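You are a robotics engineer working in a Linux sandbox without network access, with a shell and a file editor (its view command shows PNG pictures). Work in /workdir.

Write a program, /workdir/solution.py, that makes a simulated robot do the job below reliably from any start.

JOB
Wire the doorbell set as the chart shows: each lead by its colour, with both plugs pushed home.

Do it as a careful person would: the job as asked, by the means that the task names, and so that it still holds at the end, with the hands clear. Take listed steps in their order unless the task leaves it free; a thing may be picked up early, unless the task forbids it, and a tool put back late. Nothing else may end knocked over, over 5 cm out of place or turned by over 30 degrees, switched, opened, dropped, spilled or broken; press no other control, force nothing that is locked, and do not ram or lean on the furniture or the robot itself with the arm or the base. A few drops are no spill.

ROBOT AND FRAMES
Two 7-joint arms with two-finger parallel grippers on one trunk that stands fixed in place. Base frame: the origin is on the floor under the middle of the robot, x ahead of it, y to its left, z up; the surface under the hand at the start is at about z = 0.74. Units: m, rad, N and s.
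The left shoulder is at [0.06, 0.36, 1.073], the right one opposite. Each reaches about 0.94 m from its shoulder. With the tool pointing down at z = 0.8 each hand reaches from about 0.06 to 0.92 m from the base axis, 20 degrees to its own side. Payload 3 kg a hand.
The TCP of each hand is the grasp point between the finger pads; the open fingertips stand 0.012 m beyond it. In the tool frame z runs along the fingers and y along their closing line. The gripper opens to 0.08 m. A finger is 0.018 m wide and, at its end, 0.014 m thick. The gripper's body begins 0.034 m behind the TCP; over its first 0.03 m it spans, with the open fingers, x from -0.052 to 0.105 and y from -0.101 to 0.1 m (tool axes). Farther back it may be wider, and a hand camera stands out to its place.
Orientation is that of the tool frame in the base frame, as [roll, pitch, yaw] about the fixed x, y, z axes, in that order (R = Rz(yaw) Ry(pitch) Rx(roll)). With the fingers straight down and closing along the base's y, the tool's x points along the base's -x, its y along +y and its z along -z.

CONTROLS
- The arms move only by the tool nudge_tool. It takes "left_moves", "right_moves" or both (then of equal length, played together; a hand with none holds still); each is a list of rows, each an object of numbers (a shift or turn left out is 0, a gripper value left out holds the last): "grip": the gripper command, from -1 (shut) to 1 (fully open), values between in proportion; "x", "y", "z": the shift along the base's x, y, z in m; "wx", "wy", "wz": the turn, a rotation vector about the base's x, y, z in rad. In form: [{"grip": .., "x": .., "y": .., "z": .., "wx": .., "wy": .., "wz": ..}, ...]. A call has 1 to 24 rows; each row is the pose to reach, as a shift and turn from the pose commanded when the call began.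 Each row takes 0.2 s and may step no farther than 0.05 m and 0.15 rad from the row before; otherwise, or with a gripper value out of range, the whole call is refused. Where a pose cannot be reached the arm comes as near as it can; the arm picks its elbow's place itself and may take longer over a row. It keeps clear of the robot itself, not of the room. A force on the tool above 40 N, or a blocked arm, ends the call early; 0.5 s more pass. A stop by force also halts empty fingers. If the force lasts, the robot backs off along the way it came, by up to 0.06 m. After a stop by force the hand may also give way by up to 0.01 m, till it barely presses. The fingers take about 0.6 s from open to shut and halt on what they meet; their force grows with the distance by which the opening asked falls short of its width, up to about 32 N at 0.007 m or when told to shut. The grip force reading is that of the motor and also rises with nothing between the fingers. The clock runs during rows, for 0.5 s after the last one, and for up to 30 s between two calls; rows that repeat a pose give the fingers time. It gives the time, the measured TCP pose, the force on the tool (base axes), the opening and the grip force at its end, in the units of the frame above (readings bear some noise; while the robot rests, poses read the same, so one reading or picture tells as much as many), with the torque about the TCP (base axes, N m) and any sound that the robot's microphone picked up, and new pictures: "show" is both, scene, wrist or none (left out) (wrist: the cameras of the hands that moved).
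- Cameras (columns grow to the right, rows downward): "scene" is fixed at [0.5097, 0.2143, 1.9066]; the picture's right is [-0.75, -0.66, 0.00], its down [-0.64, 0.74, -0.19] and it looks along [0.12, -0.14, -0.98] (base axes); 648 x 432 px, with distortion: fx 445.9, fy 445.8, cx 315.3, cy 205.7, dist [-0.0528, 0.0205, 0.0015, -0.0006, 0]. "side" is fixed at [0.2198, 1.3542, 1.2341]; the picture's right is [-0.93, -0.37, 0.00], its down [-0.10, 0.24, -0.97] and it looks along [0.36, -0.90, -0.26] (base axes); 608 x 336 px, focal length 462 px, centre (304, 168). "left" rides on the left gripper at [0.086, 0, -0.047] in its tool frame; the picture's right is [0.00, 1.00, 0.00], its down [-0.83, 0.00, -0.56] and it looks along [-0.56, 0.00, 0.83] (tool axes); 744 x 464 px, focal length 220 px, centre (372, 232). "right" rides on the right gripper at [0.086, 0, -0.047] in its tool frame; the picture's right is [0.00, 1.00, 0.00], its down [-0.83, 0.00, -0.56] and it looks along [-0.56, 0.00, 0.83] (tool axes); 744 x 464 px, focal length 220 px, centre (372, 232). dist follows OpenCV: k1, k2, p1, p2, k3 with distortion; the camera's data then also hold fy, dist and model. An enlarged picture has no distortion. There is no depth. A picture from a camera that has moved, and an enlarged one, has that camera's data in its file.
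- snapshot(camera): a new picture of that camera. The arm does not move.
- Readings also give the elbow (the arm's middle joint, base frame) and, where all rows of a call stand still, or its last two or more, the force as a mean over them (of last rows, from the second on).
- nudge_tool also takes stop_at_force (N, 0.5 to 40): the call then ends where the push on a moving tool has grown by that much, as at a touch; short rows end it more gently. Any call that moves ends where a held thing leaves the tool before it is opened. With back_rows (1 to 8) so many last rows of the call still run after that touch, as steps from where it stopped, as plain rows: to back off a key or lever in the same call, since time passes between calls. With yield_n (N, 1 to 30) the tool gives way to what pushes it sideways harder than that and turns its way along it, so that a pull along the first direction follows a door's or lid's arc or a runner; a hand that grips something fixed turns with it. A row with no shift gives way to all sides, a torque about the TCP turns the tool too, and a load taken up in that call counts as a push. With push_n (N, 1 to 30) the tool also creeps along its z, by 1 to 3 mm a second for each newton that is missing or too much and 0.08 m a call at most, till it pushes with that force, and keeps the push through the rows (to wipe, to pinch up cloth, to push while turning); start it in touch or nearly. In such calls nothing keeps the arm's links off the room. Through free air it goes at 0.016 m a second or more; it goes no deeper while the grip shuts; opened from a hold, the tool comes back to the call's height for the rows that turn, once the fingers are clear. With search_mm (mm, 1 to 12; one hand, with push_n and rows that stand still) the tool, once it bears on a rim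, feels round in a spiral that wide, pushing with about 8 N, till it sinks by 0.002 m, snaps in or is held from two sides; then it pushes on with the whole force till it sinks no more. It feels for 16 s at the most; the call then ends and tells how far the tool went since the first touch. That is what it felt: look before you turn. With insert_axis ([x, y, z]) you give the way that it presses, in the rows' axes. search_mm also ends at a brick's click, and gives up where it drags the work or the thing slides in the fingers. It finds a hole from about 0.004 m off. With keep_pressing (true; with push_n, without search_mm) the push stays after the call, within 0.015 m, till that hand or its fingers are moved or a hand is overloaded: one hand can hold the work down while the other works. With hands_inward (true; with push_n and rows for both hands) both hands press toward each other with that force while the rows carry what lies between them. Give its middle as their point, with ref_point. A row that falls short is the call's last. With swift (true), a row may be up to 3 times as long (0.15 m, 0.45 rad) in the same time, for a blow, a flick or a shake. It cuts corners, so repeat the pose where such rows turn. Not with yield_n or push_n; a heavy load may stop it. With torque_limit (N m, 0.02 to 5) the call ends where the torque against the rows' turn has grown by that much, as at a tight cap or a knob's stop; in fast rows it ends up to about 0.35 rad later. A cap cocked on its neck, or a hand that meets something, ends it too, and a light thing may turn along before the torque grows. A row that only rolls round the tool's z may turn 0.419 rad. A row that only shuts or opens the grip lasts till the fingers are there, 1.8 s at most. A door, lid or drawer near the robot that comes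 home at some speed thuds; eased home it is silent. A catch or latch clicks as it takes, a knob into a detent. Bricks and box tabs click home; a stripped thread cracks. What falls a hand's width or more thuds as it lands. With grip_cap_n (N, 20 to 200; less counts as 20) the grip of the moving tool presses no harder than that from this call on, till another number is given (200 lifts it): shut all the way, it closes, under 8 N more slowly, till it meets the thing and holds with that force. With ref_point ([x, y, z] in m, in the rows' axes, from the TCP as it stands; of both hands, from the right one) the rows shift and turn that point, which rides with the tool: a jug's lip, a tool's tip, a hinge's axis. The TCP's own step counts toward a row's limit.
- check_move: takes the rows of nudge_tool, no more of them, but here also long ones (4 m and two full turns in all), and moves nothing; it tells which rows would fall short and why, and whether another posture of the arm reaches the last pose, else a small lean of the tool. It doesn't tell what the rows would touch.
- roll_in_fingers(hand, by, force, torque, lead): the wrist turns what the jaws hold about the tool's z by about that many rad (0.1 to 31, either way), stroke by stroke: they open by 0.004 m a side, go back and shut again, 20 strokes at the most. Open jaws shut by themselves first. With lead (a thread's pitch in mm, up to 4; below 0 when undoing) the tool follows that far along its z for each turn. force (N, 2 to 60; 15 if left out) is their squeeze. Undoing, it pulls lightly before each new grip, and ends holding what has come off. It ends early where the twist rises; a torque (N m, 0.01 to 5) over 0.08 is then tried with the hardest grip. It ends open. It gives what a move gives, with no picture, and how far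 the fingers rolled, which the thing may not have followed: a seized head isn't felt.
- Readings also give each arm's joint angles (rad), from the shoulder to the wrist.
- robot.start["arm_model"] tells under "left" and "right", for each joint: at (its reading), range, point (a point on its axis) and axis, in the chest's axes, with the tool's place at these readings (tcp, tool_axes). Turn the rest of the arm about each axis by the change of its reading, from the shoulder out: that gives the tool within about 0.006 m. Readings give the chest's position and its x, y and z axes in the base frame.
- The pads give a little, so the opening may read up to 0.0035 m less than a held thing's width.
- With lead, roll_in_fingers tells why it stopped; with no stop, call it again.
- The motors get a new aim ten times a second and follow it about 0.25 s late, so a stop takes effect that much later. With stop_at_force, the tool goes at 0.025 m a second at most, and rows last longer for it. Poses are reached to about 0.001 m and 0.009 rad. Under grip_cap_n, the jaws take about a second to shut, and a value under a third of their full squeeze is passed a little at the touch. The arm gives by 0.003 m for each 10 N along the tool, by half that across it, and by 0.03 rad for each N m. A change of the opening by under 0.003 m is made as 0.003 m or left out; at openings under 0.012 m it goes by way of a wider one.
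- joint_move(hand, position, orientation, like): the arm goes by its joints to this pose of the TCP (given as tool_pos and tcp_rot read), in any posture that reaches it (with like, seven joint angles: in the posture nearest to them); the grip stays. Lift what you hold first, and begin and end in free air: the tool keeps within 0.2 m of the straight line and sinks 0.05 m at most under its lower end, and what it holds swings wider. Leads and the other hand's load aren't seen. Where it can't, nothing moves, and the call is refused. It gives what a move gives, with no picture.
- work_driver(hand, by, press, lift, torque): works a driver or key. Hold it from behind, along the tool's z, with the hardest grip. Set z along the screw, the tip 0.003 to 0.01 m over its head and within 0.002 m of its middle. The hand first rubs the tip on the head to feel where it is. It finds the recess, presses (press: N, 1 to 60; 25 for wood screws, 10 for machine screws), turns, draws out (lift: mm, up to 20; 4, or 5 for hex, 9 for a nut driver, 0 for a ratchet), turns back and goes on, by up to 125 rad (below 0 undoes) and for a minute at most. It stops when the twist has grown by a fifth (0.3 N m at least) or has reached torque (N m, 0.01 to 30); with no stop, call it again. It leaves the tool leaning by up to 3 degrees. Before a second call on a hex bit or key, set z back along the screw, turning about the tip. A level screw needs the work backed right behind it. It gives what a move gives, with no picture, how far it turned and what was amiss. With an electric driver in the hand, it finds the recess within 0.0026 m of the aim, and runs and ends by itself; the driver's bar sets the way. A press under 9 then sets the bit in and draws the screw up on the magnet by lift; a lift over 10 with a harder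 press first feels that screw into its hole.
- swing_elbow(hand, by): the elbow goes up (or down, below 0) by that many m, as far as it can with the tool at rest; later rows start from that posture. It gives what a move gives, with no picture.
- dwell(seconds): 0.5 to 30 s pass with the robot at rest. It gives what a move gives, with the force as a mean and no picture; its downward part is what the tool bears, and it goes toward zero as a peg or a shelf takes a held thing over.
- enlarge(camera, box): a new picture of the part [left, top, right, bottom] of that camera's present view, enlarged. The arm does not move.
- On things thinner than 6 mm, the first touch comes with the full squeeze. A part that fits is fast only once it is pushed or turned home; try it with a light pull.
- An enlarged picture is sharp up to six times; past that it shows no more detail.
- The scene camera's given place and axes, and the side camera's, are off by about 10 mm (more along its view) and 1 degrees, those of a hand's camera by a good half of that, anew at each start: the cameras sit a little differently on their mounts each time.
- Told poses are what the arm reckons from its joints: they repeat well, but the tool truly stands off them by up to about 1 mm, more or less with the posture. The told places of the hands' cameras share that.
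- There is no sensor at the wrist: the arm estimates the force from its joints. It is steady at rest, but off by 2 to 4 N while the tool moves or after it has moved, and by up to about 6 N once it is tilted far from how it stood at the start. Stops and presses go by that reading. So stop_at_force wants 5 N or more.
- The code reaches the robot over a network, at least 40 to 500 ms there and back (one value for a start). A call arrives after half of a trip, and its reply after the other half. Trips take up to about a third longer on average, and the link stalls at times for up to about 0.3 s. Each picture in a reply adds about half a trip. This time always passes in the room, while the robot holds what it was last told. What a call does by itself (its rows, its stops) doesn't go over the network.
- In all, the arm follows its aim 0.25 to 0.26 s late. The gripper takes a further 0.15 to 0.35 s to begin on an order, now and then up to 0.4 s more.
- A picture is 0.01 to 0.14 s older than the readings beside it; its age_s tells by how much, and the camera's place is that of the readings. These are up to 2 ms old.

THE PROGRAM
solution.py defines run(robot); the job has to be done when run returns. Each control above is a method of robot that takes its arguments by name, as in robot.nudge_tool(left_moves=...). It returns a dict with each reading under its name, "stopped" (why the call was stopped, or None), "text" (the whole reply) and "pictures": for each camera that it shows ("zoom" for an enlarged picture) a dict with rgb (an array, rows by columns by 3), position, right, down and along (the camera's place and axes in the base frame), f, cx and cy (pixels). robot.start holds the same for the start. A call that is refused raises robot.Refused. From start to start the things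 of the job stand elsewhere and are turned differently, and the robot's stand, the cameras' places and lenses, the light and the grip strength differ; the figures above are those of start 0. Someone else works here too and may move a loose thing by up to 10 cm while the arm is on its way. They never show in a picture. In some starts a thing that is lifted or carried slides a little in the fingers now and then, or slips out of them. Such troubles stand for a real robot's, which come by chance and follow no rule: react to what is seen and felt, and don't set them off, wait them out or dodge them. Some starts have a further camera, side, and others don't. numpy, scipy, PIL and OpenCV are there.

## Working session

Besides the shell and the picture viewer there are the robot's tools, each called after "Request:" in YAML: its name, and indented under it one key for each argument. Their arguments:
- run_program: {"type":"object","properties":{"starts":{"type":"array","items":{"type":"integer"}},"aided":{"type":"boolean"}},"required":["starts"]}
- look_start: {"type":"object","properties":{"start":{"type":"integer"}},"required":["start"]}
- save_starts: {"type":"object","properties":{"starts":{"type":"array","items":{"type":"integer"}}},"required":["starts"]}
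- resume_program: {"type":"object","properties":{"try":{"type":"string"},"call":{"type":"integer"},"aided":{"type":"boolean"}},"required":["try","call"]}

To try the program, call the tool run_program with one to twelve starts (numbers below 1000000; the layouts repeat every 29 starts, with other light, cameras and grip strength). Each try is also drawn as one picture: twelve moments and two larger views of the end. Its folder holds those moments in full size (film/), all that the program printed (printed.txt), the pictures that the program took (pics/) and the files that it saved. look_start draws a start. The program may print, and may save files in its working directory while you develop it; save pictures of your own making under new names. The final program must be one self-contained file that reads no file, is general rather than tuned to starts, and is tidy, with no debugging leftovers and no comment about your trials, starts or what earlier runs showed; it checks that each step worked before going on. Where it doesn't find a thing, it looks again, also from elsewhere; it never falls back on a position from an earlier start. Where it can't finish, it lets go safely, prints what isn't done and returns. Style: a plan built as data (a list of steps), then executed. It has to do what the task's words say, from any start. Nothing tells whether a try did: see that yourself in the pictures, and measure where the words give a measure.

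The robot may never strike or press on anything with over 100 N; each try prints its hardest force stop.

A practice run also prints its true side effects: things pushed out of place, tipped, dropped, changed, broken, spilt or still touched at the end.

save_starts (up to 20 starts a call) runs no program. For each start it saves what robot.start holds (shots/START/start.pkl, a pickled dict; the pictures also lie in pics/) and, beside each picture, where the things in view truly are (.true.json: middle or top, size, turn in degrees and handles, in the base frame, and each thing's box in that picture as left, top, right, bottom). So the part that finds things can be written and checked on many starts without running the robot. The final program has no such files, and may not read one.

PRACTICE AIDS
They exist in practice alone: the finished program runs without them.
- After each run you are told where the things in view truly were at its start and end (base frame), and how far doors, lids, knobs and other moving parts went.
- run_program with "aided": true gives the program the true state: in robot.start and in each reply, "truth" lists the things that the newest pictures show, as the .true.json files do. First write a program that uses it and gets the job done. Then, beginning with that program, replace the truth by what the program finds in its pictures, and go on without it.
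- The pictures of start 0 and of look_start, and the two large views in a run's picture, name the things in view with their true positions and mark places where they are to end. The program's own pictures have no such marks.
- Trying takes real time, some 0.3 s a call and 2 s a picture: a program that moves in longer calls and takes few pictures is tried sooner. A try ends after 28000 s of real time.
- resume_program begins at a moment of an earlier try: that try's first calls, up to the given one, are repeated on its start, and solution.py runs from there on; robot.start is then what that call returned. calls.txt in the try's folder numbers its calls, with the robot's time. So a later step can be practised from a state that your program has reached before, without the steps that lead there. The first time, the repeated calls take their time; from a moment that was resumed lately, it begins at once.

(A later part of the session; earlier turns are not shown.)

```bash
cd /workdir && cat t16.py t17.py | head -50; python3 t16.py 011; python3 t17.py 011 | tail -12
```

```text
from sv import *
ims=[];labs=[]
for d in sorted(glob.glob(f'runs/{sys.argv[1]}_*'),key=lambda s:int(s.split('start')[1])):
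    L=open(d+'/dev.txt').read().splitlines(); log=load_run(d); head=''
    for l in L:
        if '# ' in l: head=l
        if ' search ' in l:
            c=int(l[1:l.index(']')])
            while log[c][0]!='enlarge': c-=1
            im=fill(log[c][2])['pictures']['zoom']['rgb'][::-1,::-1]
            ims.append(cv2.resize(im,None,fx=0.5,fy=0.5,interpolation=cv2.INTER_AREA)); labs.append(f"s{d.split('start')[1]} {c} {'ok' if 'snap' in l else ''}")
            print(labs[-1],head[:110], '|',L[L.index(l)-1][:90])
save('view/a.png',mont(ims,4,labs))
from sv import *
np.set_printoptions(precision=1, suppress=True, linewidth=200)
first=True
for d in sorted(glob.glob(f'runs/{sys.argv[1]}_*'),key=lambda s:int(s.split('start')[1])):
    L=open(d+'/dev.txt').read().splitlines(); log=pickle.load(open(d+'/log.pkl','rb')); S,_=pickle.load(open(d+'/cal.pkl','rb'))
    for l in L:
        if '# ' in l: head=l
        if ' close ' in l: close=l
        if ' shut ' in l: shut=l
        if ' push ' in l:
            c=int(l[1:l.index(']')])
            while log[c][0]!='enlarge': c-=1
            col,s=head.split()[2],int(head.split()[3])
            T=[t for t in log[c][2]['truth'] if t['name']==col+' plug']
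            pass
            exp=np.array([np.median(S[:,0])-0.04,S[s,1],np.median(S[:,2])])
            t=min(T,key=lambda t:np.linalg.norm(np.array(t['centre'])-exp)) if T else None
            cl=np.array(close.split('[')[2].split(']')[0].split(),float)
            ok='snap' in l
            e=(np.array(t['centre'])-exp)*1e3 if t else None
            if not ok or (t and (np.abs(e[1:]).max()>1.6 or abs(t['tilt']-90)>5)): print(d[-7:],c,col,s,'ok ' if ok else 'NO ','rev' if ', 3.1)' in head else '   ',e,'tilt',t and t['tilt'],'z',cl[2],'pitch',cl[4],shut.split()[2:5])
s0 164  [152] # blue 1 t=422 [ 0.594  0.038 -0.883] 3.3 right sides [-0.005  0.   ] 0 0.33 None | [165] push True [] [-5.8 -1.7 -2.3 -4.  -5. ] [-4.1, 0.1, -0.8]
s3 164  [153] # blue 5 t=429 [ 0.568 -0.016 -1.132] 1.0 right sides [-0.009  0.   ] 0 0.25 None | [165] push True [] [-7.1 -0.5 -1.   1.  -6. ] [-1.8, -0.7, 0.6]
s7 373  [361] # red 3 t=1012 [ 0.565 -0.277  1.819] 2.3 right sides [-0.005  0.   ] 0 0.25 None | [374] push True [] [-1.4 -0.7 -1.3 -3.7  1. ] [-2.5, -0.4, 0.0]
s20 109  [97] # blue 1 t=271 [ 0.634  0.105 -1.12 ] 3.5 right sides [-0.005  0.   ] 0 0.33 None | [110] push True [] [-2.4 -0.3 -2.4  1.7 -9. ] [-1.6, 1.2, -1.0]
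_start0 308 red 0 ok      [-0.1  2.5 -0. ] tilt 93 z 0.746 pitch -0.042 ['False', '-0.0006', '0.0138']
_start0 325 red 3 ok      [-1.1  2.3 -0. ] tilt 90 z 0.745 pitch -0.035 ['False', '0.0007', '0.0139']
_start1 307 red 0 ok      [-0.1  0.2  1.6] tilt 90 z 0.747 pitch 0.005 ['False', '-0.0006', '0.0141']
_start3 164 blue 5 NO      [-1.  -0.1  1.5] tilt 99 z 0.747 pitch -0.015 ['False', '0.0008', '0.014']
_start7 373 red 3 NO      [-1.9  0.7 -0.2] tilt 94 z 0.747 pitch -0.047 ['False', '-0.0', '0.0141']
start20 109 blue 1 NO      [-0.8 -0.2 -1.5] tilt 94 z 0.749 pitch -0.073 ['False', '-0.0003', '0.014']
start27 137 blue 5 ok      [ 0.8 -0.4  2.3] tilt 90 z 0.745 pitch -0.018 ['False', '0.0002', '0.0139']
start27 169 blue 1 ok      [0.8 0.1 2.3] tilt 90 z 0.744 pitch 0.001 ['False', '-0.0004', '0.0139']
start27 233 white 2 ok      [-1.2 -0.3  2.3] tilt 90 z 0.746 pitch -0.003 ['False', '-0.0003', '0.0139']
start27 334 green 4 ok      [-1.2 -0.3  2.3] tilt 90 z 0.746 pitch -0.034 ['False', '-0.0', '0.0139']
start27 351 red 0 ok      [1.8 1.7 2.3] tilt 90 z 0.746 pitch -0.043 ['False', '-0.0008', '0.0139']
start27 368 red 3 ok      [1.8 0.8 2.3] tilt 90 z 0.746 pitch -0.032 ['False', '-0.0004', '0.0139']
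```

View /workdir/view/b.png

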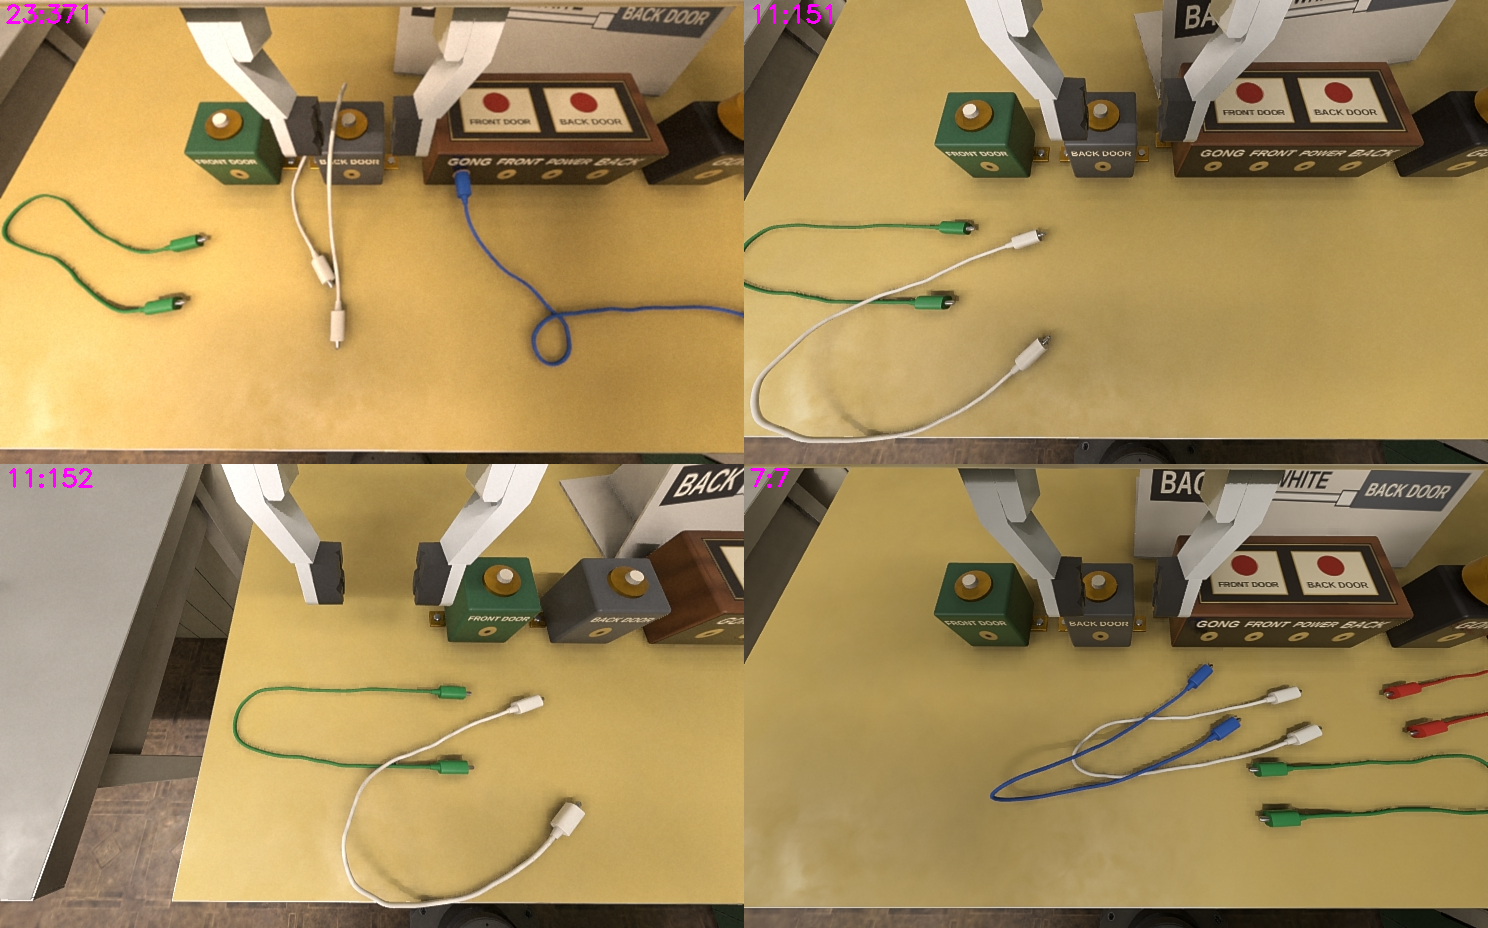

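```bash
cd /workdir && cp -r src src_v2 && wc -l src/*.py && cat src/a_head.py src/b_robot.py
```

```text
  110 src/a_head.py
  134 src/b_robot.py
  124 src/c_sockets.py
  121 src/d_bench.py
   19 src/dev_rec.py
  167 src/e_plugs.py
  210 src/f_grasp.py
  303 src/g_job.py
   28 src/x_collect.py
   24 src/x_try.py
 1240 total
"""Wire the doorbell set as its chart shows.

The hands first calibrate their cameras on the brass rings of the sockets and read the chart. The
plan is then one step for each lead and a closing check of all plugs.

A pose is (x, y, z, yaw, pitch) in the base frame, with a roll appended where it matters. A plug's frame has its origin in the middle of
the body and x toward the pin. A hand's frame has its origin at the TCP, x away from the camera,
y along the closing line and z from the fingertips to the wrist.
"""
import itertools

import cv2
import numpy as np
from scipy import ndimage
from scipy.optimize import least_squares, linear_sum_assignment
from scipy.sparse.csgraph import dijkstra
from scipy.spatial import cKDTree
from scipy.spatial.transform import Rotation

TABLE_Z = 0.74
SOCKET_HEIGHT = 0.030
SOCKET_COUNT = 8
RING_RADIUS = 0.0104
BOX_HALF_WIDTH, WIDE_BOX_DEPTH, BOX_HEIGHT, BOX_TOP_HEIGHT = 0.038, 0.11, 0.068, 0.034
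PLUG_HALF_LENGTH, PLUG_HALF_WIDTH, PIN_LENGTH = 0.015, 0.0075, 0.010
LEAD_LENGTH, FOLDED_LENGTH = 0.565, 0.265
COLOURS = ("red", "green", "blue", "white")

SIDES = {"left": 1, "right": -1}
OPENING = 0.030
TOOL_TO_HAND = np.diag([-1.0, 1.0, -1.0])


class Failure(Exception):
    """A move or a check did not turn out as planned."""


# ---------------------------------------------------------------- geometry

def axes_of(pose):
    """The rotation matrix of a pose."""
    cy, sy, cp, sp = np.cos(pose[3]), np.sin(pose[3]), np.cos(pose[4]), np.sin(pose[4])
    axes = np.array([[cy * cp, -sy, -cy * sp], [sy * cp, cy, -sy * sp], [sp, 0.0, cp]])
    if len(pose) == 5:
        return axes
    return axes @ np.array([[1, 0, 0], [0, np.cos(pose[5]), -np.sin(pose[5])], [0, np.sin(pose[5]), np.cos(pose[5])]])


def placed(pose, points):
    """Points given in the frame of a pose, in the base frame."""
    return np.asarray(points) @ axes_of(pose).T + pose[:3]


def moved(pose, x=0.0, y=0.0, z=0.0, yaw=0.0, pitch=0.0):
    return np.asarray(pose, float) + (x, y, z, yaw, pitch)


def wrapped(angle):
    return (angle + np.pi) % (2 * np.pi) - np.pi


def grid(xs, ys, zs):
    """All combinations of the coordinates, with the given ones that vary as leading axes."""
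    return np.squeeze(np.stack(np.meshgrid(xs, ys, zs, indexing="ij"), -1)).astype(float)


class View:
    """A picture of a hand's camera. `fix` is the camera's shift and turn from its told place."""

    def __init__(self, picture, fix):
        self.rgb = np.asarray(picture["rgb"], np.float32)
        self.focal = picture["f"]
        self.centre = np.array([picture["cx"], picture["cy"]])
        self.told_origin = np.array(picture["position"], float)
        told = np.column_stack([picture["right"], picture["down"], picture["along"]])
        self.told_axes = Rotation.from_matrix(told).as_matrix()
        self.correct(fix)

    def correct(self, fix):
        self.origin = self.told_origin + self.told_axes @ fix[:3]
        self.axes = self.told_axes @ Rotation.from_rotvec(fix[3:]).as_matrix()

    def project(self, points):
        local = (np.asarray(points) - self.origin) @ self.axes
        return self.centre + self.focal * local[..., :2] / np.maximum(local[..., 2:], 1e-3)

    def read(self, image, pixels, outside=0.0):
        """The values of an image at fractional pixels."""
        flat = (pixels.reshape(-1, 2) - 0.5).astype(np.float32)
        rows = np.resize(flat, (len(flat) // 1024 + 1, 1024, 2))
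        values = cv2.remap(image, rows, None, cv2.INTER_LINEAR, borderValue=(outside,) * 4)
        return values.reshape(len(rows) * 1024, -1)[:len(flat)].reshape(pixels.shape[:-1] + image.shape[2:])

    def sample(self, image, points, outside=0.0):
        """The values of an image where points of the room show in it."""
        return self.read(image, self.project(points), outside)

    def cover(self, solids, margin=0):
        """The mask of the pixels covered by convex solids, each given by its corners."""
        mask = np.zeros(self.rgb.shape[:2], np.uint8)
        for corners in solids:
            depth = (corners - self.origin) @ self.axes[:, 2] - 0.02
            cuts = [corners[i] + (corners[j] - corners[i]) * depth[i] / (depth[i] - depth[j])
                    for i in np.flatnonzero(depth > 0) for j in np.flatnonzero(depth <= 0)]
            if depth.max() > 0:
                pixels = self.project(np.vstack([corners[depth > 0], *cuts])) - 0.5
                cv2.fillConvexPoly(mask, cv2.convexHull(np.round(pixels).astype(np.int32)), 1)
        return cv2.dilate(mask, np.ones((2 * margin + 1,) * 2, np.uint8)) > 0


# ---------------------------------------------------------------- the robot

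class Rig:
    """The two arms and their cameras, worked in terms of poses."""

    def __init__(self, robot):
        self.robot = robot
        self.reply = robot.start
        self.sounds = []
        self.fix = {hand: np.zeros(6) for hand in SIDES}
        self.shoulder, self.wide, self.mount = {}, {}, {}
        for hand in SIDES:
            joint = robot.start["arm_model"][hand]["point"][0]
            self.shoulder[hand] = np.add(robot.start["chest position"], joint)
            self.wide[hand] = wide = View(robot.start["pictures"][hand], self.fix[hand])
            axes, tcp = self.axes(hand), self.pose(hand)[:3]
            self.mount[hand] = (axes.T @ (wide.origin - tcp), axes.T @ wide.axes)

    def axes(self, hand):
        return Rotation.from_euler("xyz", self.reply[hand + "_tcp_rot"]).as_matrix() @ TOOL_TO_HAND

    def pose(self, hand):
        """The measured pose, its yaw unwrapped the way the wrist is wound."""
        axes, tcp = self.axes(hand), self.reply[hand + "_tool_pos"]
        wound = self.bearing(hand, tcp) + SIDES[hand] * self.reply[hand + "_joint angles"][6]
        yaw = wound + wrapped(np.arctan2(-axes[0, 1], axes[1, 1]) - wound)
        return np.array([*tcp, yaw, np.arctan2(axes[2, 0], axes[2, 2])])

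    def gap(self, hand):
        return self.reply[hand + "_finger_gap"]

    def bearing(self, hand, point):
        return np.arctan2(point[1] - self.shoulder[hand][1], point[0] - self.shoulder[hand][0])

    def camera_in_hand(self, hand):
        """The calibrated place and axes of the camera in the hand's frame."""
        (origin, axes), fix = self.mount[hand], self.fix[hand]
        return origin + axes @ fix[:3], axes @ Rotation.from_rotvec(fix[3:]).as_matrix()

    def within_reach(self, hand, pose):
        """The pose with the yaw at which the wrist can take it, or None if the arm cannot."""
        side, bearing = SIDES[hand], self.bearing(hand, pose)
        wrist_turn = wrapped(side * (pose[3] - bearing) + 0.75) - 0.75
        flange = (placed(pose, (0, 0, 0.207)) - self.shoulder[hand]) @ axes_of(pose)
        stretch = np.hypot(np.hypot(flange[0], flange[1]) - 0.088, flange[2])
        if stretch > 0.70 or not -3.45 < wrist_turn < 1.9:
            return None
        return np.array([*pose[:3], bearing + side * wrist_turn, pose[4]])

    def nudge(self, **arguments):
        try:
            self.reply = self.robot.nudge_tool(**arguments)
        except self.robot.Refused as refusal:
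            raise Failure(f"a move was refused ({refusal})") from refusal
        self.sounds += [line for line in self.reply["text"].splitlines() if line.startswith("heard")]
        return self.reply["stopped"]

    def move(self, paths, step=0.04, opening=None, show="none", **options):
        """Lead each hand of `paths` through its poses, all at once. Returns why it stopped early, if so."""
        legs = {hand: np.array([[*self.pose(hand), np.arctan2(*self.axes(hand)[2, 1:])], *([*pose, 0] for pose in poses)])
                for hand, poses in paths.items()}
        tracks = {}
        for hand, poses in legs.items():
            tracks[hand] = []
            for start, end in zip(poses, poses[1:]):
                size = max(np.linalg.norm((end - start)[:3]) / step, np.linalg.norm((end - start)[3:]) / 0.11)
                tracks[hand] += list(np.linspace(start, end, int(size) + 2)[1:])
        count = max(map(len, tracks.values())) + 1
        base = {hand: (legs[hand][0, :3], self.axes(hand)) for hand in paths}
        for first in range(0, count, 22):
            moves = {}
            for hand, track in tracks.items():
                poses = (track + [track[-1]] * count)[first:min(first + 22, count)]
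                moves[hand + "_moves"] = [self.row(base[hand], pose, opening) for pose in poses]
                base[hand] = (poses[-1][:3], axes_of(poses[-1]))
            stopped = self.nudge(show=show if first + 22 >= count else "none", **moves, **options)
            if stopped:
                return stopped
        return None

    @staticmethod
    def row(base, pose, opening):
        turn = Rotation.from_matrix(axes_of(pose) @ base[1].T).as_rotvec()
        row = dict(zip(("x", "y", "z", "wx", "wy", "wz"), map(float, (*(pose[:3] - base[0]), *turn))))
        return row if opening is None else dict(row, grip=opening / 0.04 - 1)

    def is_at(self, hand, pose, slack=1):
        return bool(np.all(np.abs(self.pose(hand) - pose) < slack * np.array([0.003, 0.003, 0.003, 0.04, 0.04])))

    def go(self, hand, pose, **options):
        """Move through free air and make sure that the hand arrives."""
        for _ in range(2):
            stopped = self.move({hand: [pose]}, **options)
            if self.is_at(hand, pose):
                return
            if stopped:
                break
        raise Failure(f"the {hand} hand did not arrive")

    def unwind(self, hand, pose):
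        """Bring an arm that is stuck at the ends of its joints to a high pose, in the posture it started in."""
        orientation = Rotation.from_matrix(axes_of(pose) @ TOOL_TO_HAND).as_euler("xyz")
        try:
            self.reply = self.robot.joint_move(hand=hand, position=[*map(float, pose[:3])], orientation=orientation.tolist(),
                                               like=list(self.robot.start[hand + "_joint angles"]))
        except self.robot.Refused as refusal:
            raise Failure(f"the {hand} arm is stuck ({refusal})") from refusal

    def open_to(self, hand, opening):
        self.nudge(**{hand + "_moves": [{"grip": opening / 0.04 - 1}]})

    def view(self, hand, picture):
        view = View(picture, self.fix[hand])
        view.hand, view.hand_pose, view.gap = hand, self.pose(hand), self.gap(hand)
        return view

    def look_from(self, poses, **options):
        """Bring each hand of `poses` to its pose and return the wide views from there."""
        stopped = self.move({hand: [pose] for hand, pose in poses.items()}, show="wrist", **options)
        if stopped:
            raise Failure(f"the hands were stopped on the way to look ({stopped})")
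        return [self.view(hand, self.reply["pictures"][hand]) for hand in poses]

    def close_up(self, hand, point, zoom):
        """An enlarged view around a point, from where the hand stands."""
        wide, (origin, axes) = self.wide[hand], self.camera_in_hand(hand)
        local = ((np.asarray(point) - self.pose(hand)[:3]) @ self.axes(hand) - origin) @ axes
        size = np.array(wide.rgb.shape[1::-1])
        half = size / (2 * zoom)
        middle = np.clip(wide.centre + wide.focal * local[:2] / local[2], half, size - half)
        box = [int(round(edge)) for edge in (*(middle - half), *(middle + half))]
        return self.view(hand, self.robot.enlarge(camera=hand, box=box)["pictures"]["zoom"])
```

```bash
cd /workdir && cat src/c_sockets.py src/d_bench.py
```

```text
# ---------------------------------------------------------------- sockets and camera calibration

def brassiness(view):
    return view.rgb @ np.array([0.5, 0.7, -0.4], np.float32)


def fit_ring(view, brass, centre):
    """The centre of the ring near `centre`, its distance judged by its size, or None if it is no ring."""
    angles = np.linspace(0, 2 * np.pi, 48, endpoint=False)
    spokes = np.column_stack([0 * angles, np.cos(angles), np.sin(angles)])
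    design = np.column_stack([spokes[:, 1:], np.ones(len(angles))])
    radii = np.arange(0.006, 0.0145, 0.0002)
    for _ in range(3):
        profiles = view.sample(brass, centre + spokes[:, None] * radii[:, None])
        if profiles.min() <= 0 or np.median(profiles[:, 0]) < 1.15 * np.median(profiles[:, -1]):
            return None
        fall = -ndimage.gaussian_filter1d(profiles, 2, axis=1, order=1)
        weight = np.maximum(fall - 0.5 * fall.max(1, keepdims=True), 0) + 1e-9
        edge = weight @ radii / weight.sum(1)
        good = np.ones(len(edge), bool)
        for _ in range(4):
            circle = np.linalg.lstsq(design[good], edge[good], rcond=None)[0]
            error = np.abs(design @ circle - edge)
            good = error < max(0.0003, 2 * np.median(error))
        centre = view.origin + (centre + (0, *circle[:2]) - view.origin) * RING_RADIUS / circle[2]
    return centre if np.percentile(error, 85) < 0.0005 else None


def find_rings(view, face_xs):
    """The centres of the socket rings on upright faces near the planes x = face_xs."""
    radius = np.hypot(*np.mgrid[-14:15, -14:15]) * 0.001
    template = cv2.GaussianBlur(((radius < RING_RADIUS) & (radius > 0.003)).astype(np.float32), (0, 0), 1.0)
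    brass, height, rings = brassiness(view), TABLE_Z + SOCKET_HEIGHT, []
    for x in face_xs:
        plane = grid(x, np.arange(-0.7, 0.7, 0.001), height + np.arange(-0.045, 0.045, 0.001))
        match = cv2.matchTemplate(view.sample(brass, plane), template, cv2.TM_CCOEFF_NORMED)
        for i, j in zip(*np.nonzero((match == ndimage.maximum_filter(match, 15)) & (match > 0.72))):
            ring = fit_ring(view, brass, plane[i + 14, j + 14])
            if ring is not None and abs(ring[2] - height) < 0.03:
                if all(abs(ring[1] - other[1]) > 0.02 for other in rings):
                    rings.append(ring)
    return rings


def adjust(sightings, fix):
    """Bundle adjustment: the sockets' centres and the cameras' fixes that explain the sightings.

    A sighting is a view and the pixel of a ring in it; `sightings` has a list of them for each socket.
    Returns the centres, the fixes and, for each sighting, its error in pixels.
    """
    hands = list(fix)
    flat = [(index, view, pixel) for index, group in enumerate(sightings) for view, pixel, _ in group]
    socket = np.array([index for index, _, _ in flat])
    camera = np.array([hands.index(view.hand) for _, view, _ in flat])
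    origins = np.array([view.told_origin for _, view, _ in flat])
    axes = np.array([view.told_axes for _, view, _ in flat])
    focal = np.array([[view.focal] for _, view, _ in flat])
    seen = np.array([pixel - view.centre for _, view, pixel in flat])

    def errors(unknown):
        fixes, centres = unknown[:12].reshape(2, 6)[camera], unknown[12:].reshape(-1, 3)[socket]
        local = np.einsum("nij,ni->nj", axes, centres - origins) - fixes[:, :3]
        local = Rotation.from_rotvec(-fixes[:, 3:]).apply(local)
        return np.append(focal * local[:, :2] / local[:, 2:] - seen, unknown[:12] * 10)

    guess = [np.median([ring for _, _, ring in group], axis=0) for group in sightings]
    start = np.concatenate([fix[hand] for hand in hands] + guess)
    best = least_squares(errors, start, x_scale=0.001, loss="soft_l1", f_scale=0.3)
    error = np.linalg.norm(best.fun[:-12].reshape(-1, 2), axis=1)
    return best.x[12:].reshape(-1, 3), dict(zip(hands, best.x[:12].reshape(2, 6))), error


def group_rings(views, face_x, slant):
    """The rings seen at no more than a slant, by socket from right to left; those seen once are dropped."""
    rays = [(view, ring - view.origin) for view in views for ring in find_rings(view, [face_x])]
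    rays = [(view, ray) for view, ray in rays if abs(ray[1]) < slant * ray[0]]
    if not rays:
        raise Failure("the sockets were not found again")
    face_x = np.median([view.origin[0] + ray[0] for view, ray in rays])
    rings = [(view, view.origin + ray * (face_x - view.origin[0]) / ray[0]) for view, ray in rays]
    groups = []
    for view, ring in sorted(rings, key=lambda sighting: sighting[1][1]):
        if not groups or ring[1] - groups[-1][-1][2][1] > 0.018:
            groups.append([])
        groups[-1].append((view, view.project(ring), ring))
    return [group for group in groups if len(group) > 1]


def find_sockets(rig):
    """Look at the row of sockets from several poses and calibrate both cameras on them.

    Returns the sockets' centres, from right to left, and the views.
    """
    for x, y, z in ((0.52, 0.2, 0.92), (0.58, 0.3, 0.92), (0.46, 0.25, 0.95)):
        views = rig.look_from({hand: (x, side * y, z, 0, 0.5) for hand, side in SIDES.items()}, opening=OPENING)
        rings = np.array([ring for view in views for ring in find_rings(view, np.arange(0.6, 0.95, 0.02))])
        if len(rings) >= 6:
            break
    else:
        raise Failure("the sockets were not found")
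    face_x = np.median(rings[:, 0])
    along = rings[np.abs(rings[:, 0] - face_x) < 0.03, 1]
    middle_y = (along.min() + along.max()) / 2

    rounds = [[(-0.13, 0.20, 0.88, 0.0, 0.8), (-0.12, 0.19, 0.87, 0.6, 0.4), (-0.11, 0.20, 0.87, 0.0, 0.2),
               (-0.11, 0.28, 0.87, -0.6, 0.4), (-0.12, 0.30, 0.87, 0.0, 0.5)],
              [(-0.16, 0.35, 0.86, 0.3, 0.5), (-0.16, 0.17, 0.86, -0.3, 0.5)],
              [(-0.10, 0.24, 0.88, 0.2, 0.4), (-0.20, 0.22, 0.86, 0.0, 0.3)]]
    for poses in rounds:
        for x, y, z, yaw, pitch in poses:
            views += rig.look_from({hand: (face_x + x, middle_y + side * y, z, side * yaw, pitch)
                                    for hand, side in SIDES.items()})
        by_hand = [[view for view in views if view.hand == hand] for hand in SIDES]
        for batches, slant in ((by_hand, 1.2), ([views], 2.0)):
            groups = [group for batch in batches for group in group_rings(batch, face_x, slant)]
            sockets, rig.fix, error = adjust(groups, rig.fix)
            face_x = np.median(sockets[:, 0])
            for view in views:
                view.correct(rig.fix[view.hand])
        if len(sockets) == SOCKET_COUNT and np.percentile(error, 80) < 1.2:
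            return sockets, views
    raise Failure(f"{len(sockets)} sockets were found instead of {SOCKET_COUNT}")


# ---------------------------------------------------------------- the table, the boxes and the hand

def block(xs, ys, zs):
    return grid(xs, ys, zs).reshape(-1, 3)


def hand_solids(gap):
    """Convex solids that hold what a hand's camera sees of its own hand, in the hand's frame."""
    fingers = [np.vstack([block((-0.009, 0.009), (side * gap / 2, side * (gap / 2 + 0.015)), -0.012),
                          block((-0.011, 0.011), (side * gap / 2, side * (gap / 2 + 0.020)), 0.010),
                          block((-0.013, 0.013), (side * gap / 2, side * (gap / 2 + 0.038)), 0.035)])
               for side in (1, -1)]
    return fingers + [block((-0.022, 0.022), (-0.1, 0.1), (0.033, 0.06))]


def hand_points(gap):
    """Points on the underside of a hand, in its frame."""
    across = np.linspace(-0.1, 0.1, 21)
    return np.vstack([*hand_solids(gap)[:2], block((-0.018, 0.018), across, 0.034), block((-0.03, 0.03), across, 0.06),
                      block((0.03, 0.053), (-0.02, 0, 0.02), 0.045),
                      block(np.linspace(-0.11, -0.06, 4), (-0.025, 0, 0.025), 0.033)])


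class Bench:
    """The table and the row of boxes, as they follow from the sockets."""

    def __init__(self, sockets):
        self.face_x, height = np.median(sockets, axis=0)[::2]
        self.sockets = block(self.face_x, sockets[:, 1], height)
        self.table_z = height - SOCKET_HEIGHT
        self.middle_y = sockets[:, 1].mean()
        self.table = np.array([[self.face_x - 0.25, self.middle_y - 0.45], [self.face_x, self.middle_y + 0.45]])
        rows = np.split(sockets[:, 1], np.flatnonzero(np.diff(sockets[:, 1]) > 2 * BOX_HALF_WIDTH) + 1)
        self.boxes, self.tops = [], []
        for ys in rows:
            depth = 2 * BOX_HALF_WIDTH if len(ys) == 1 else WIDE_BOX_DEPTH
            self.boxes.append(block((self.face_x, self.face_x + depth), (ys[0] - BOX_HALF_WIDTH, ys[-1] + BOX_HALF_WIDTH),
                                    (self.table_z, self.table_z + BOX_HEIGHT)))
            if len(ys) == 1:
                self.tops.append(self.boxes[-1] + block((0.006, -0.006), (0.006, -0.006), (BOX_HEIGHT, BOX_TOP_HEIGHT)))
        self.chart_zone = block((self.face_x + 0.13, self.face_x + 0.4), self.middle_y + np.array([-0.4, 0.4]),
                                (self.table_z, self.table_z + 0.3))

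    def seat(self, socket):
        """The pose of a plug that is home in a socket."""
        return np.array([*self.sockets[socket] - (PLUG_HALF_LENGTH, 0, 0), 0, 0])

    def has_top(self, socket):
        return any(top[0, 1] < self.sockets[socket, 1] < top[-1, 1] for top in self.tops)

    def plane(self, pitch, height, area=None):
        """A grid of points at a height above the table, or above an area of it."""
        return grid(*(np.arange(*ends, pitch) for ends in np.transpose(self.table if area is None else area)),
                    self.table_z + height)

    def above_boxes(self, poses):
        """The poses of a hand, raised until the way through them is clear of the boxes."""
        for _ in range(25):
            way = np.linspace(poses[0], poses[-1], 1 + 14 * (len(poses) - 1))
            if all(self.clearance(placed(pose, hand_points(OPENING))) > 0.012 for pose in way):
                break
            poses = [moved(pose, z=0.005) for pose in poses]
        return poses

    def clearance(self, points):
        """The least distance of the points from the boxes and the chart."""
        solids = np.array([*self.boxes, *self.tops, self.chart_zone])
        outside = np.maximum(solids[:, :1] - points, points - solids[:, -1:])
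        return np.linalg.norm(np.maximum(outside, 0), axis=2).min()

    def on_table(self, point, margin=0.0):
        return bool(np.all(point[:2] > self.table[0] + margin) and np.all(point[:2] < self.table[1] - margin))

    def measure_table(self, views):
        """Find the table's edges in the views."""
        xs, ys = self.face_x + np.arange(-0.5, 0.22, 0.004), self.middle_y + np.arange(-0.9, 0.9, 0.004)
        plane = grid(xs, ys, self.table_z)
        seen = np.any([view.sample(np.float32(self.tints(view)[-1]), plane) > 0.5 for view in views], axis=0)
        along_x, along_y = xs[seen.sum(1) > 60], ys[seen.sum(0) > 30]
        if len(along_x) and len(along_y):
            self.table = np.array([[along_x[0], along_y[0]], [along_x[-1], along_y[-1]]])

    def tints(self, view):
        """Redness, blueness and lightness against the table; the masks of what is hidden, and of bare table."""
        scale = view.focal / 220
        hand = view.cover([placed(view.hand_pose, solid) for solid in hand_solids(view.gap)], int(3 * scale))
        hidden = hand | view.cover([*self.boxes, *self.tops, self.chart_zone], int(2 * scale))
        logs = np.log(cv2.GaussianBlur(view.rgb, (0, 0), 0.7) + 3)
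        tints = np.stack([logs[..., 0] - logs[..., 1], logs[..., 2] - logs[..., 1], logs[..., 1]], -1)
        top = self.table_mask(view) & ~hidden
        red, blue, light = np.moveaxis(tints - np.median(tints[top if top.any() else ...].reshape(-1, 3)[::7], 0), -1, 0)
        bare = (np.abs(red) < 0.13) & (blue - 0.25 * light < 0.22) & ~hidden
        return red, blue, light, ~top, bare

    def table_mask(self, view):
        rows, columns = np.indices(view.rgb.shape[:2]) + 0.5
        rays = np.stack([columns - view.centre[0], rows - view.centre[1], 0 * rows + view.focal], -1) @ view.axes.T
        spots = view.origin[:2] + rays[..., :2] * (self.table_z - view.origin[2]) / np.minimum(rays[..., 2:], -1e-6)
        return np.all((spots > self.table[0] + 0.002) & (spots < self.table[1] - 0.002), axis=-1)

    def paint(self, view):
        """Give the view its `shares`: for each colour, how far a pixel shows it; NaN where no table would show."""
        red, blue, light, hidden, bare = self.tints(view)
        bare, window = np.float32(bare & ~hidden), (int(0.23 * view.focal),) * 2

        def local(tint):
            return tint - cv2.blur(tint * bare, window) / (cv2.blur(bare, window) + 0.02)

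        def over(value, width):
            return np.clip(value / width + 0.5, 0, 1)

        shares = {"red": over(red - 0.35, 0.2),
                  "green": over(-red - 0.30, 0.2) * over(0.38 - blue, 0.1),
                  "blue": over(local(blue - 0.6 * light) - 0.68, 0.16) * over(blue - 0.38, 0.1) * over(-red - 0.08, 0.06)}
        near_blue = cv2.dilate(shares["blue"], np.ones((5, 5), np.uint8))
        shares["white"] = (over(local(blue - 0.25 * light) - 0.18, 0.1) * over(0.2 - np.abs(red + 0.1), 0.1)
                           * over(local(light) + 0.8, 0.2) * (1 - near_blue))
        view.shares = {name: np.where(hidden, np.nan, share).astype(np.float32) for name, share in shares.items()}
        return view
```

```bash
cd /workdir && cat src/e_plugs.py
```

```text
# ---------------------------------------------------------------- finding plugs

PLUG_RIM = [(0.0035 * np.sign([np.cos(corner), np.sin(corner)]) + 0.004 * np.array([np.cos(corner + turn), np.sin(corner + turn)]))
            for corner in np.pi * np.array([0.25, 0.75, 1.25, 1.75]) for turn in np.pi * np.linspace(-0.25, 0.25, 4)]
PLUG_BODY = np.array([(x, *point) for x in (-PLUG_HALF_LENGTH, PLUG_HALF_LENGTH) for point in PLUG_RIM])


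def outline(view, colour, plug, reach):
    """Points on the outline of a plug's body, their outward steps of 1 m in pixels, and the colour across it."""
    pixels = view.project(placed(plug, PLUG_BODY))
    hull = cv2.convexHull(pixels.astype(np.float32), returnPoints=False).ravel()
    hull = np.append(hull, hull[0])
    edges = np.diff(pixels[hull], axis=0)
    lengths = np.linalg.norm(edges, axis=1) + 1e-9
    way = np.append(0, np.cumsum(lengths))
    stations = (np.arange(60) + 0.5) / 60 * way[-1]
    points = np.column_stack([np.interp(stations, way, column) for column in PLUG_BODY[hull].T])
    scale = view.focal / max((plug[:3] - view.origin) @ view.axes[:, 2], 0.02)
    outward = (edges[:, ::-1] * (1, -1) * scale / lengths[:, None])[np.searchsorted(way, stations) - 1]
    across = view.project(placed(plug, points))[:, None] + outward[:, None] * np.linspace(-reach, reach, 21)[:, None]
    return points, outward, view.read(view.shares[colour], across, np.nan)


def likeness(views, colour, plug, reach=0.0025):
    """How well the views show a plug's body there, up to 1, and how much of its outline they show."""
    rises, fills = [], []
    for view in views:
        profiles = outline(view, colour, plug, reach)[2]
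        rises.append(profiles[:, 0] - profiles[:, -1])
        fills.append(view.sample(view.shares[colour], placed(plug, block((-0.01, 0, 0.01), (-0.003, 0.003), 0)), np.nan))
    rises, fills = (values[np.isfinite(values)] for values in (np.concatenate(rises), np.concatenate(fills)))
    return (rises.sum() / max(len(rises), 45)) * (fills.mean() if len(fills) else 0.0), len(rises) / 60


def fit_plug(views, colour, guess, slack):
    """The pose near `guess` whose outline fits the views; `slack` tells how far each figure may be off."""
    plug, steps = np.array(guess, float), np.array([1e-4, 1e-4, 1e-4, 1e-2, 1e-2, 1e-2])[:len(guess)]
    for reach in (0.006, 0.005, 0.004, 0.003, 0.002, 0.002, 0.002):
        rows, errors = [np.diag(1 / slack)], [(guess - plug) / slack]
        for view in views:
            points, outward, profiles = outline(view, colour, plug, reach)
            good = (profiles[:, 0] > 0.6) & (profiles[:, -1] < 0.4) & np.isfinite(profiles.sum(1))
            error = (profiles[good].mean(1) - 0.5) * 2 * reach
            pixels = [view.project(placed(plug + step, points[good])) for step in (0, *np.diag(steps))]
            slope = np.sum((np.array(pixels[1:]) - pixels[0]) * outward[good], 2).T / steps / np.sum(outward[0] ** 2)
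            weight = 1 / (0.001 + 2 / np.linalg.norm(outward[0])) / np.hypot(1, 4 * error / reach)
            rows.append(slope * weight[:, None])
            errors.append(error * weight)
        plug += np.linalg.lstsq(np.vstack(rows), np.concatenate(errors), rcond=None)[0]
    return plug


def measure_plug(views, colour, guess, slack):
    """As `fit_plug`, but allowing for the roll of the square body, which makes it look larger."""
    fits = [fit_plug(views, colour, np.append(guess, roll), np.append(slack, 0.5)) for roll in (0, 0.4, 0.8, -0.4)]
    return max(fits, key=lambda plug: likeness(views, colour, plug, 0.0006)[0])[:5]


def tail(views, colour, plug):
    """How much the views show of a strain relief and a cable behind the plug."""
    sleeve = placed(plug, block((-0.018, -0.020, -0.022), (-0.002, 0, 0.002), 0))
    cable = placed(plug, grid((-0.028, -0.031, -0.034), np.linspace(-0.004, 0.004, 7), -0.001))
    total = 0.0
    for view in views:
        share = view.shares[colour]
        total += np.nan_to_num(view.sample(share, sleeve, np.nan), nan=0.5).mean()
        total += np.nan_to_num(view.sample(share, cable, np.nan), nan=0.5).max(1).mean()
    return total


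def turned_round(plug):
    return np.array([*plug[:3], wrapped(plug[3] + np.pi), -plug[4]])


def lying_plugs(bench, views, colour, area=None):
    """The plugs of a colour that lie on the table, or on the given area of it, the clearest first."""
    pitch = 0.0015
    plane = bench.plane(pitch, PLUG_HALF_WIDTH, area)
    slack = np.array([0.03, 0.03, 0.003, 1.0, 0.1])
    found = []
    for view in views:
        steep = np.linalg.norm(plane[..., :2] - view.origin[:2], axis=-1) < 2.2 * (view.origin[2] - bench.table_z)
        thickness = ndimage.distance_transform_edt((view.sample(view.shares[colour], plane) > 0.5) & steep) * pitch
        cores = ndimage.uniform_filter(thickness, 7)
        for spot in plane[(cores == ndimage.maximum_filter(cores, 11)) & (thickness > 0.0045) & (thickness < 0.02)]:
            if any(np.linalg.norm(spot - plug[:3]) < 0.012 and score > 0.78 for score, plug in found):
                continue
            guesses = [np.array([*spot, yaw, 0]) for yaw in np.arange(0, np.pi, np.pi / 12)]
            plug = max(guesses, key=lambda guess: likeness([view], colour, guess)[0])
            guesses = [np.append(placed(plug, (x, 0, 0)), plug[3:]) for x in np.linspace(-0.009, 0.009, 7)]
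            plug = max(guesses, key=lambda guess: likeness([view], colour, guess)[0])
            plug = fit_plug(views, colour, fit_plug([view], colour, plug, slack), slack)
            score = likeness(views, colour, plug)[0]
            lead = (tail(views, colour, plug) - tail(views, colour, turned_round(plug))) / len(views)
            if score + min(abs(lead), 0.3) > 0.7:
                found.append((score, plug if lead > 0 else turned_round(plug)))
    plugs = []
    for _, plug in sorted(found, key=lambda entry: -entry[0]):
        if all(np.linalg.norm(plug[:3] - other[:3]) > 0.012 for other in plugs):
            plugs.append(plug)
    return plugs


class Layout:
    """Where the leads lie on the table, as a set of views shows them."""

    PITCH = 0.002

    def __init__(self, bench, views):
        self.plane = bench.plane(self.PITCH, 0.003)
        distance = np.array([np.linalg.norm(self.plane - view.origin, axis=-1) for view in views])
        self.masks = {}
        for colour in COLOURS:
            shares = np.array([view.sample(view.shares[colour], self.plane, np.nan) for view in views])
            mask = np.choose(np.argmin(distance + np.isnan(shares), axis=0), shares) > 0.4
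            parts, _ = ndimage.label(mask, np.ones((3, 3)))
            self.masks[colour] = mask & (np.bincount(parts.ravel())[parts] > 15)

    def points(self, colour):
        if not self.masks[colour].any():
            raise Failure(f"the {colour} lead is not to be seen")
        return self.plane[self.masks[colour]]

    def pose(self, point, yaw):
        return np.array([*point[:2], self.plane[0, 0, 2] - 0.003 + PLUG_HALF_WIDTH, yaw, 0])

    def distance_from(self, colours):
        """A function that gives the distance of places from the leads of these colours."""
        distance = ndimage.distance_transform_edt(~np.any([self.masks[colour] for colour in colours], axis=0))

        def at(points):
            cells = (points - self.plane[0, 0])[:, :2].T / self.PITCH
            return ndimage.map_coordinates(distance, cells, order=0, mode="nearest") * self.PITCH
        return at

    def ways(self, colour, starts):
        """For each start, the way from there to each point of a lead, along the lead; short gaps are bridged."""
        tree = cKDTree(self.points(colour))
        links = tree.sparse_distance_matrix(tree, 0.025, output_type="coo_matrix")
        links.data += 6 * np.maximum(links.data - 0.01, 0)
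        distances, nearest = tree.query(np.array(starts)[:, :3])
        return dijkstra(links, indices=nearest) + distances[:, None]

    def thickest(self, colour):
        """The place where a lead looks thickest, as it does at a plug."""
        thickness = ndimage.distance_transform_edt(self.masks[colour])[self.masks[colour]]
        return self.pose(self.points(colour)[np.argmax(thickness)], 0)

    def far_end(self, colour, start):
        """A pose for the place where a lead is last seen when followed from `start`."""
        points, way = self.points(colour), self.ways(colour, [start])[0]
        way[np.isinf(way)] = 0
        end = points[np.argmax(way)]
        heading = end - points[way > way.max() - 0.04].mean(0)
        return self.pose(end, np.arctan2(heading[1], heading[0]))

    def handles(self, colour, ends):
        """Places where a cable runs by itself: a pose along the cable, and the ways to there from the ends."""
        points, ways = self.points(colour), self.ways(colour, ends)
        tree = cKDTree(points)
        for index in np.unique(np.round(points[:, :2] / 0.012), axis=0, return_index=True)[1]:
            near = points[tree.query_ball_point(points[index], 0.014), :2]
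            spread, directions = np.linalg.eigh(np.cov(near.T) if len(near) > 5 else np.eye(2))
            if spread[0] < 0.003 ** 2 and spread[1] > 0.006 ** 2 and ways[:, index].min() > 0.045:
                yield self.pose(near.mean(0), np.arctan2(directions[1, 1], directions[0, 1])), ways[:, index]
```

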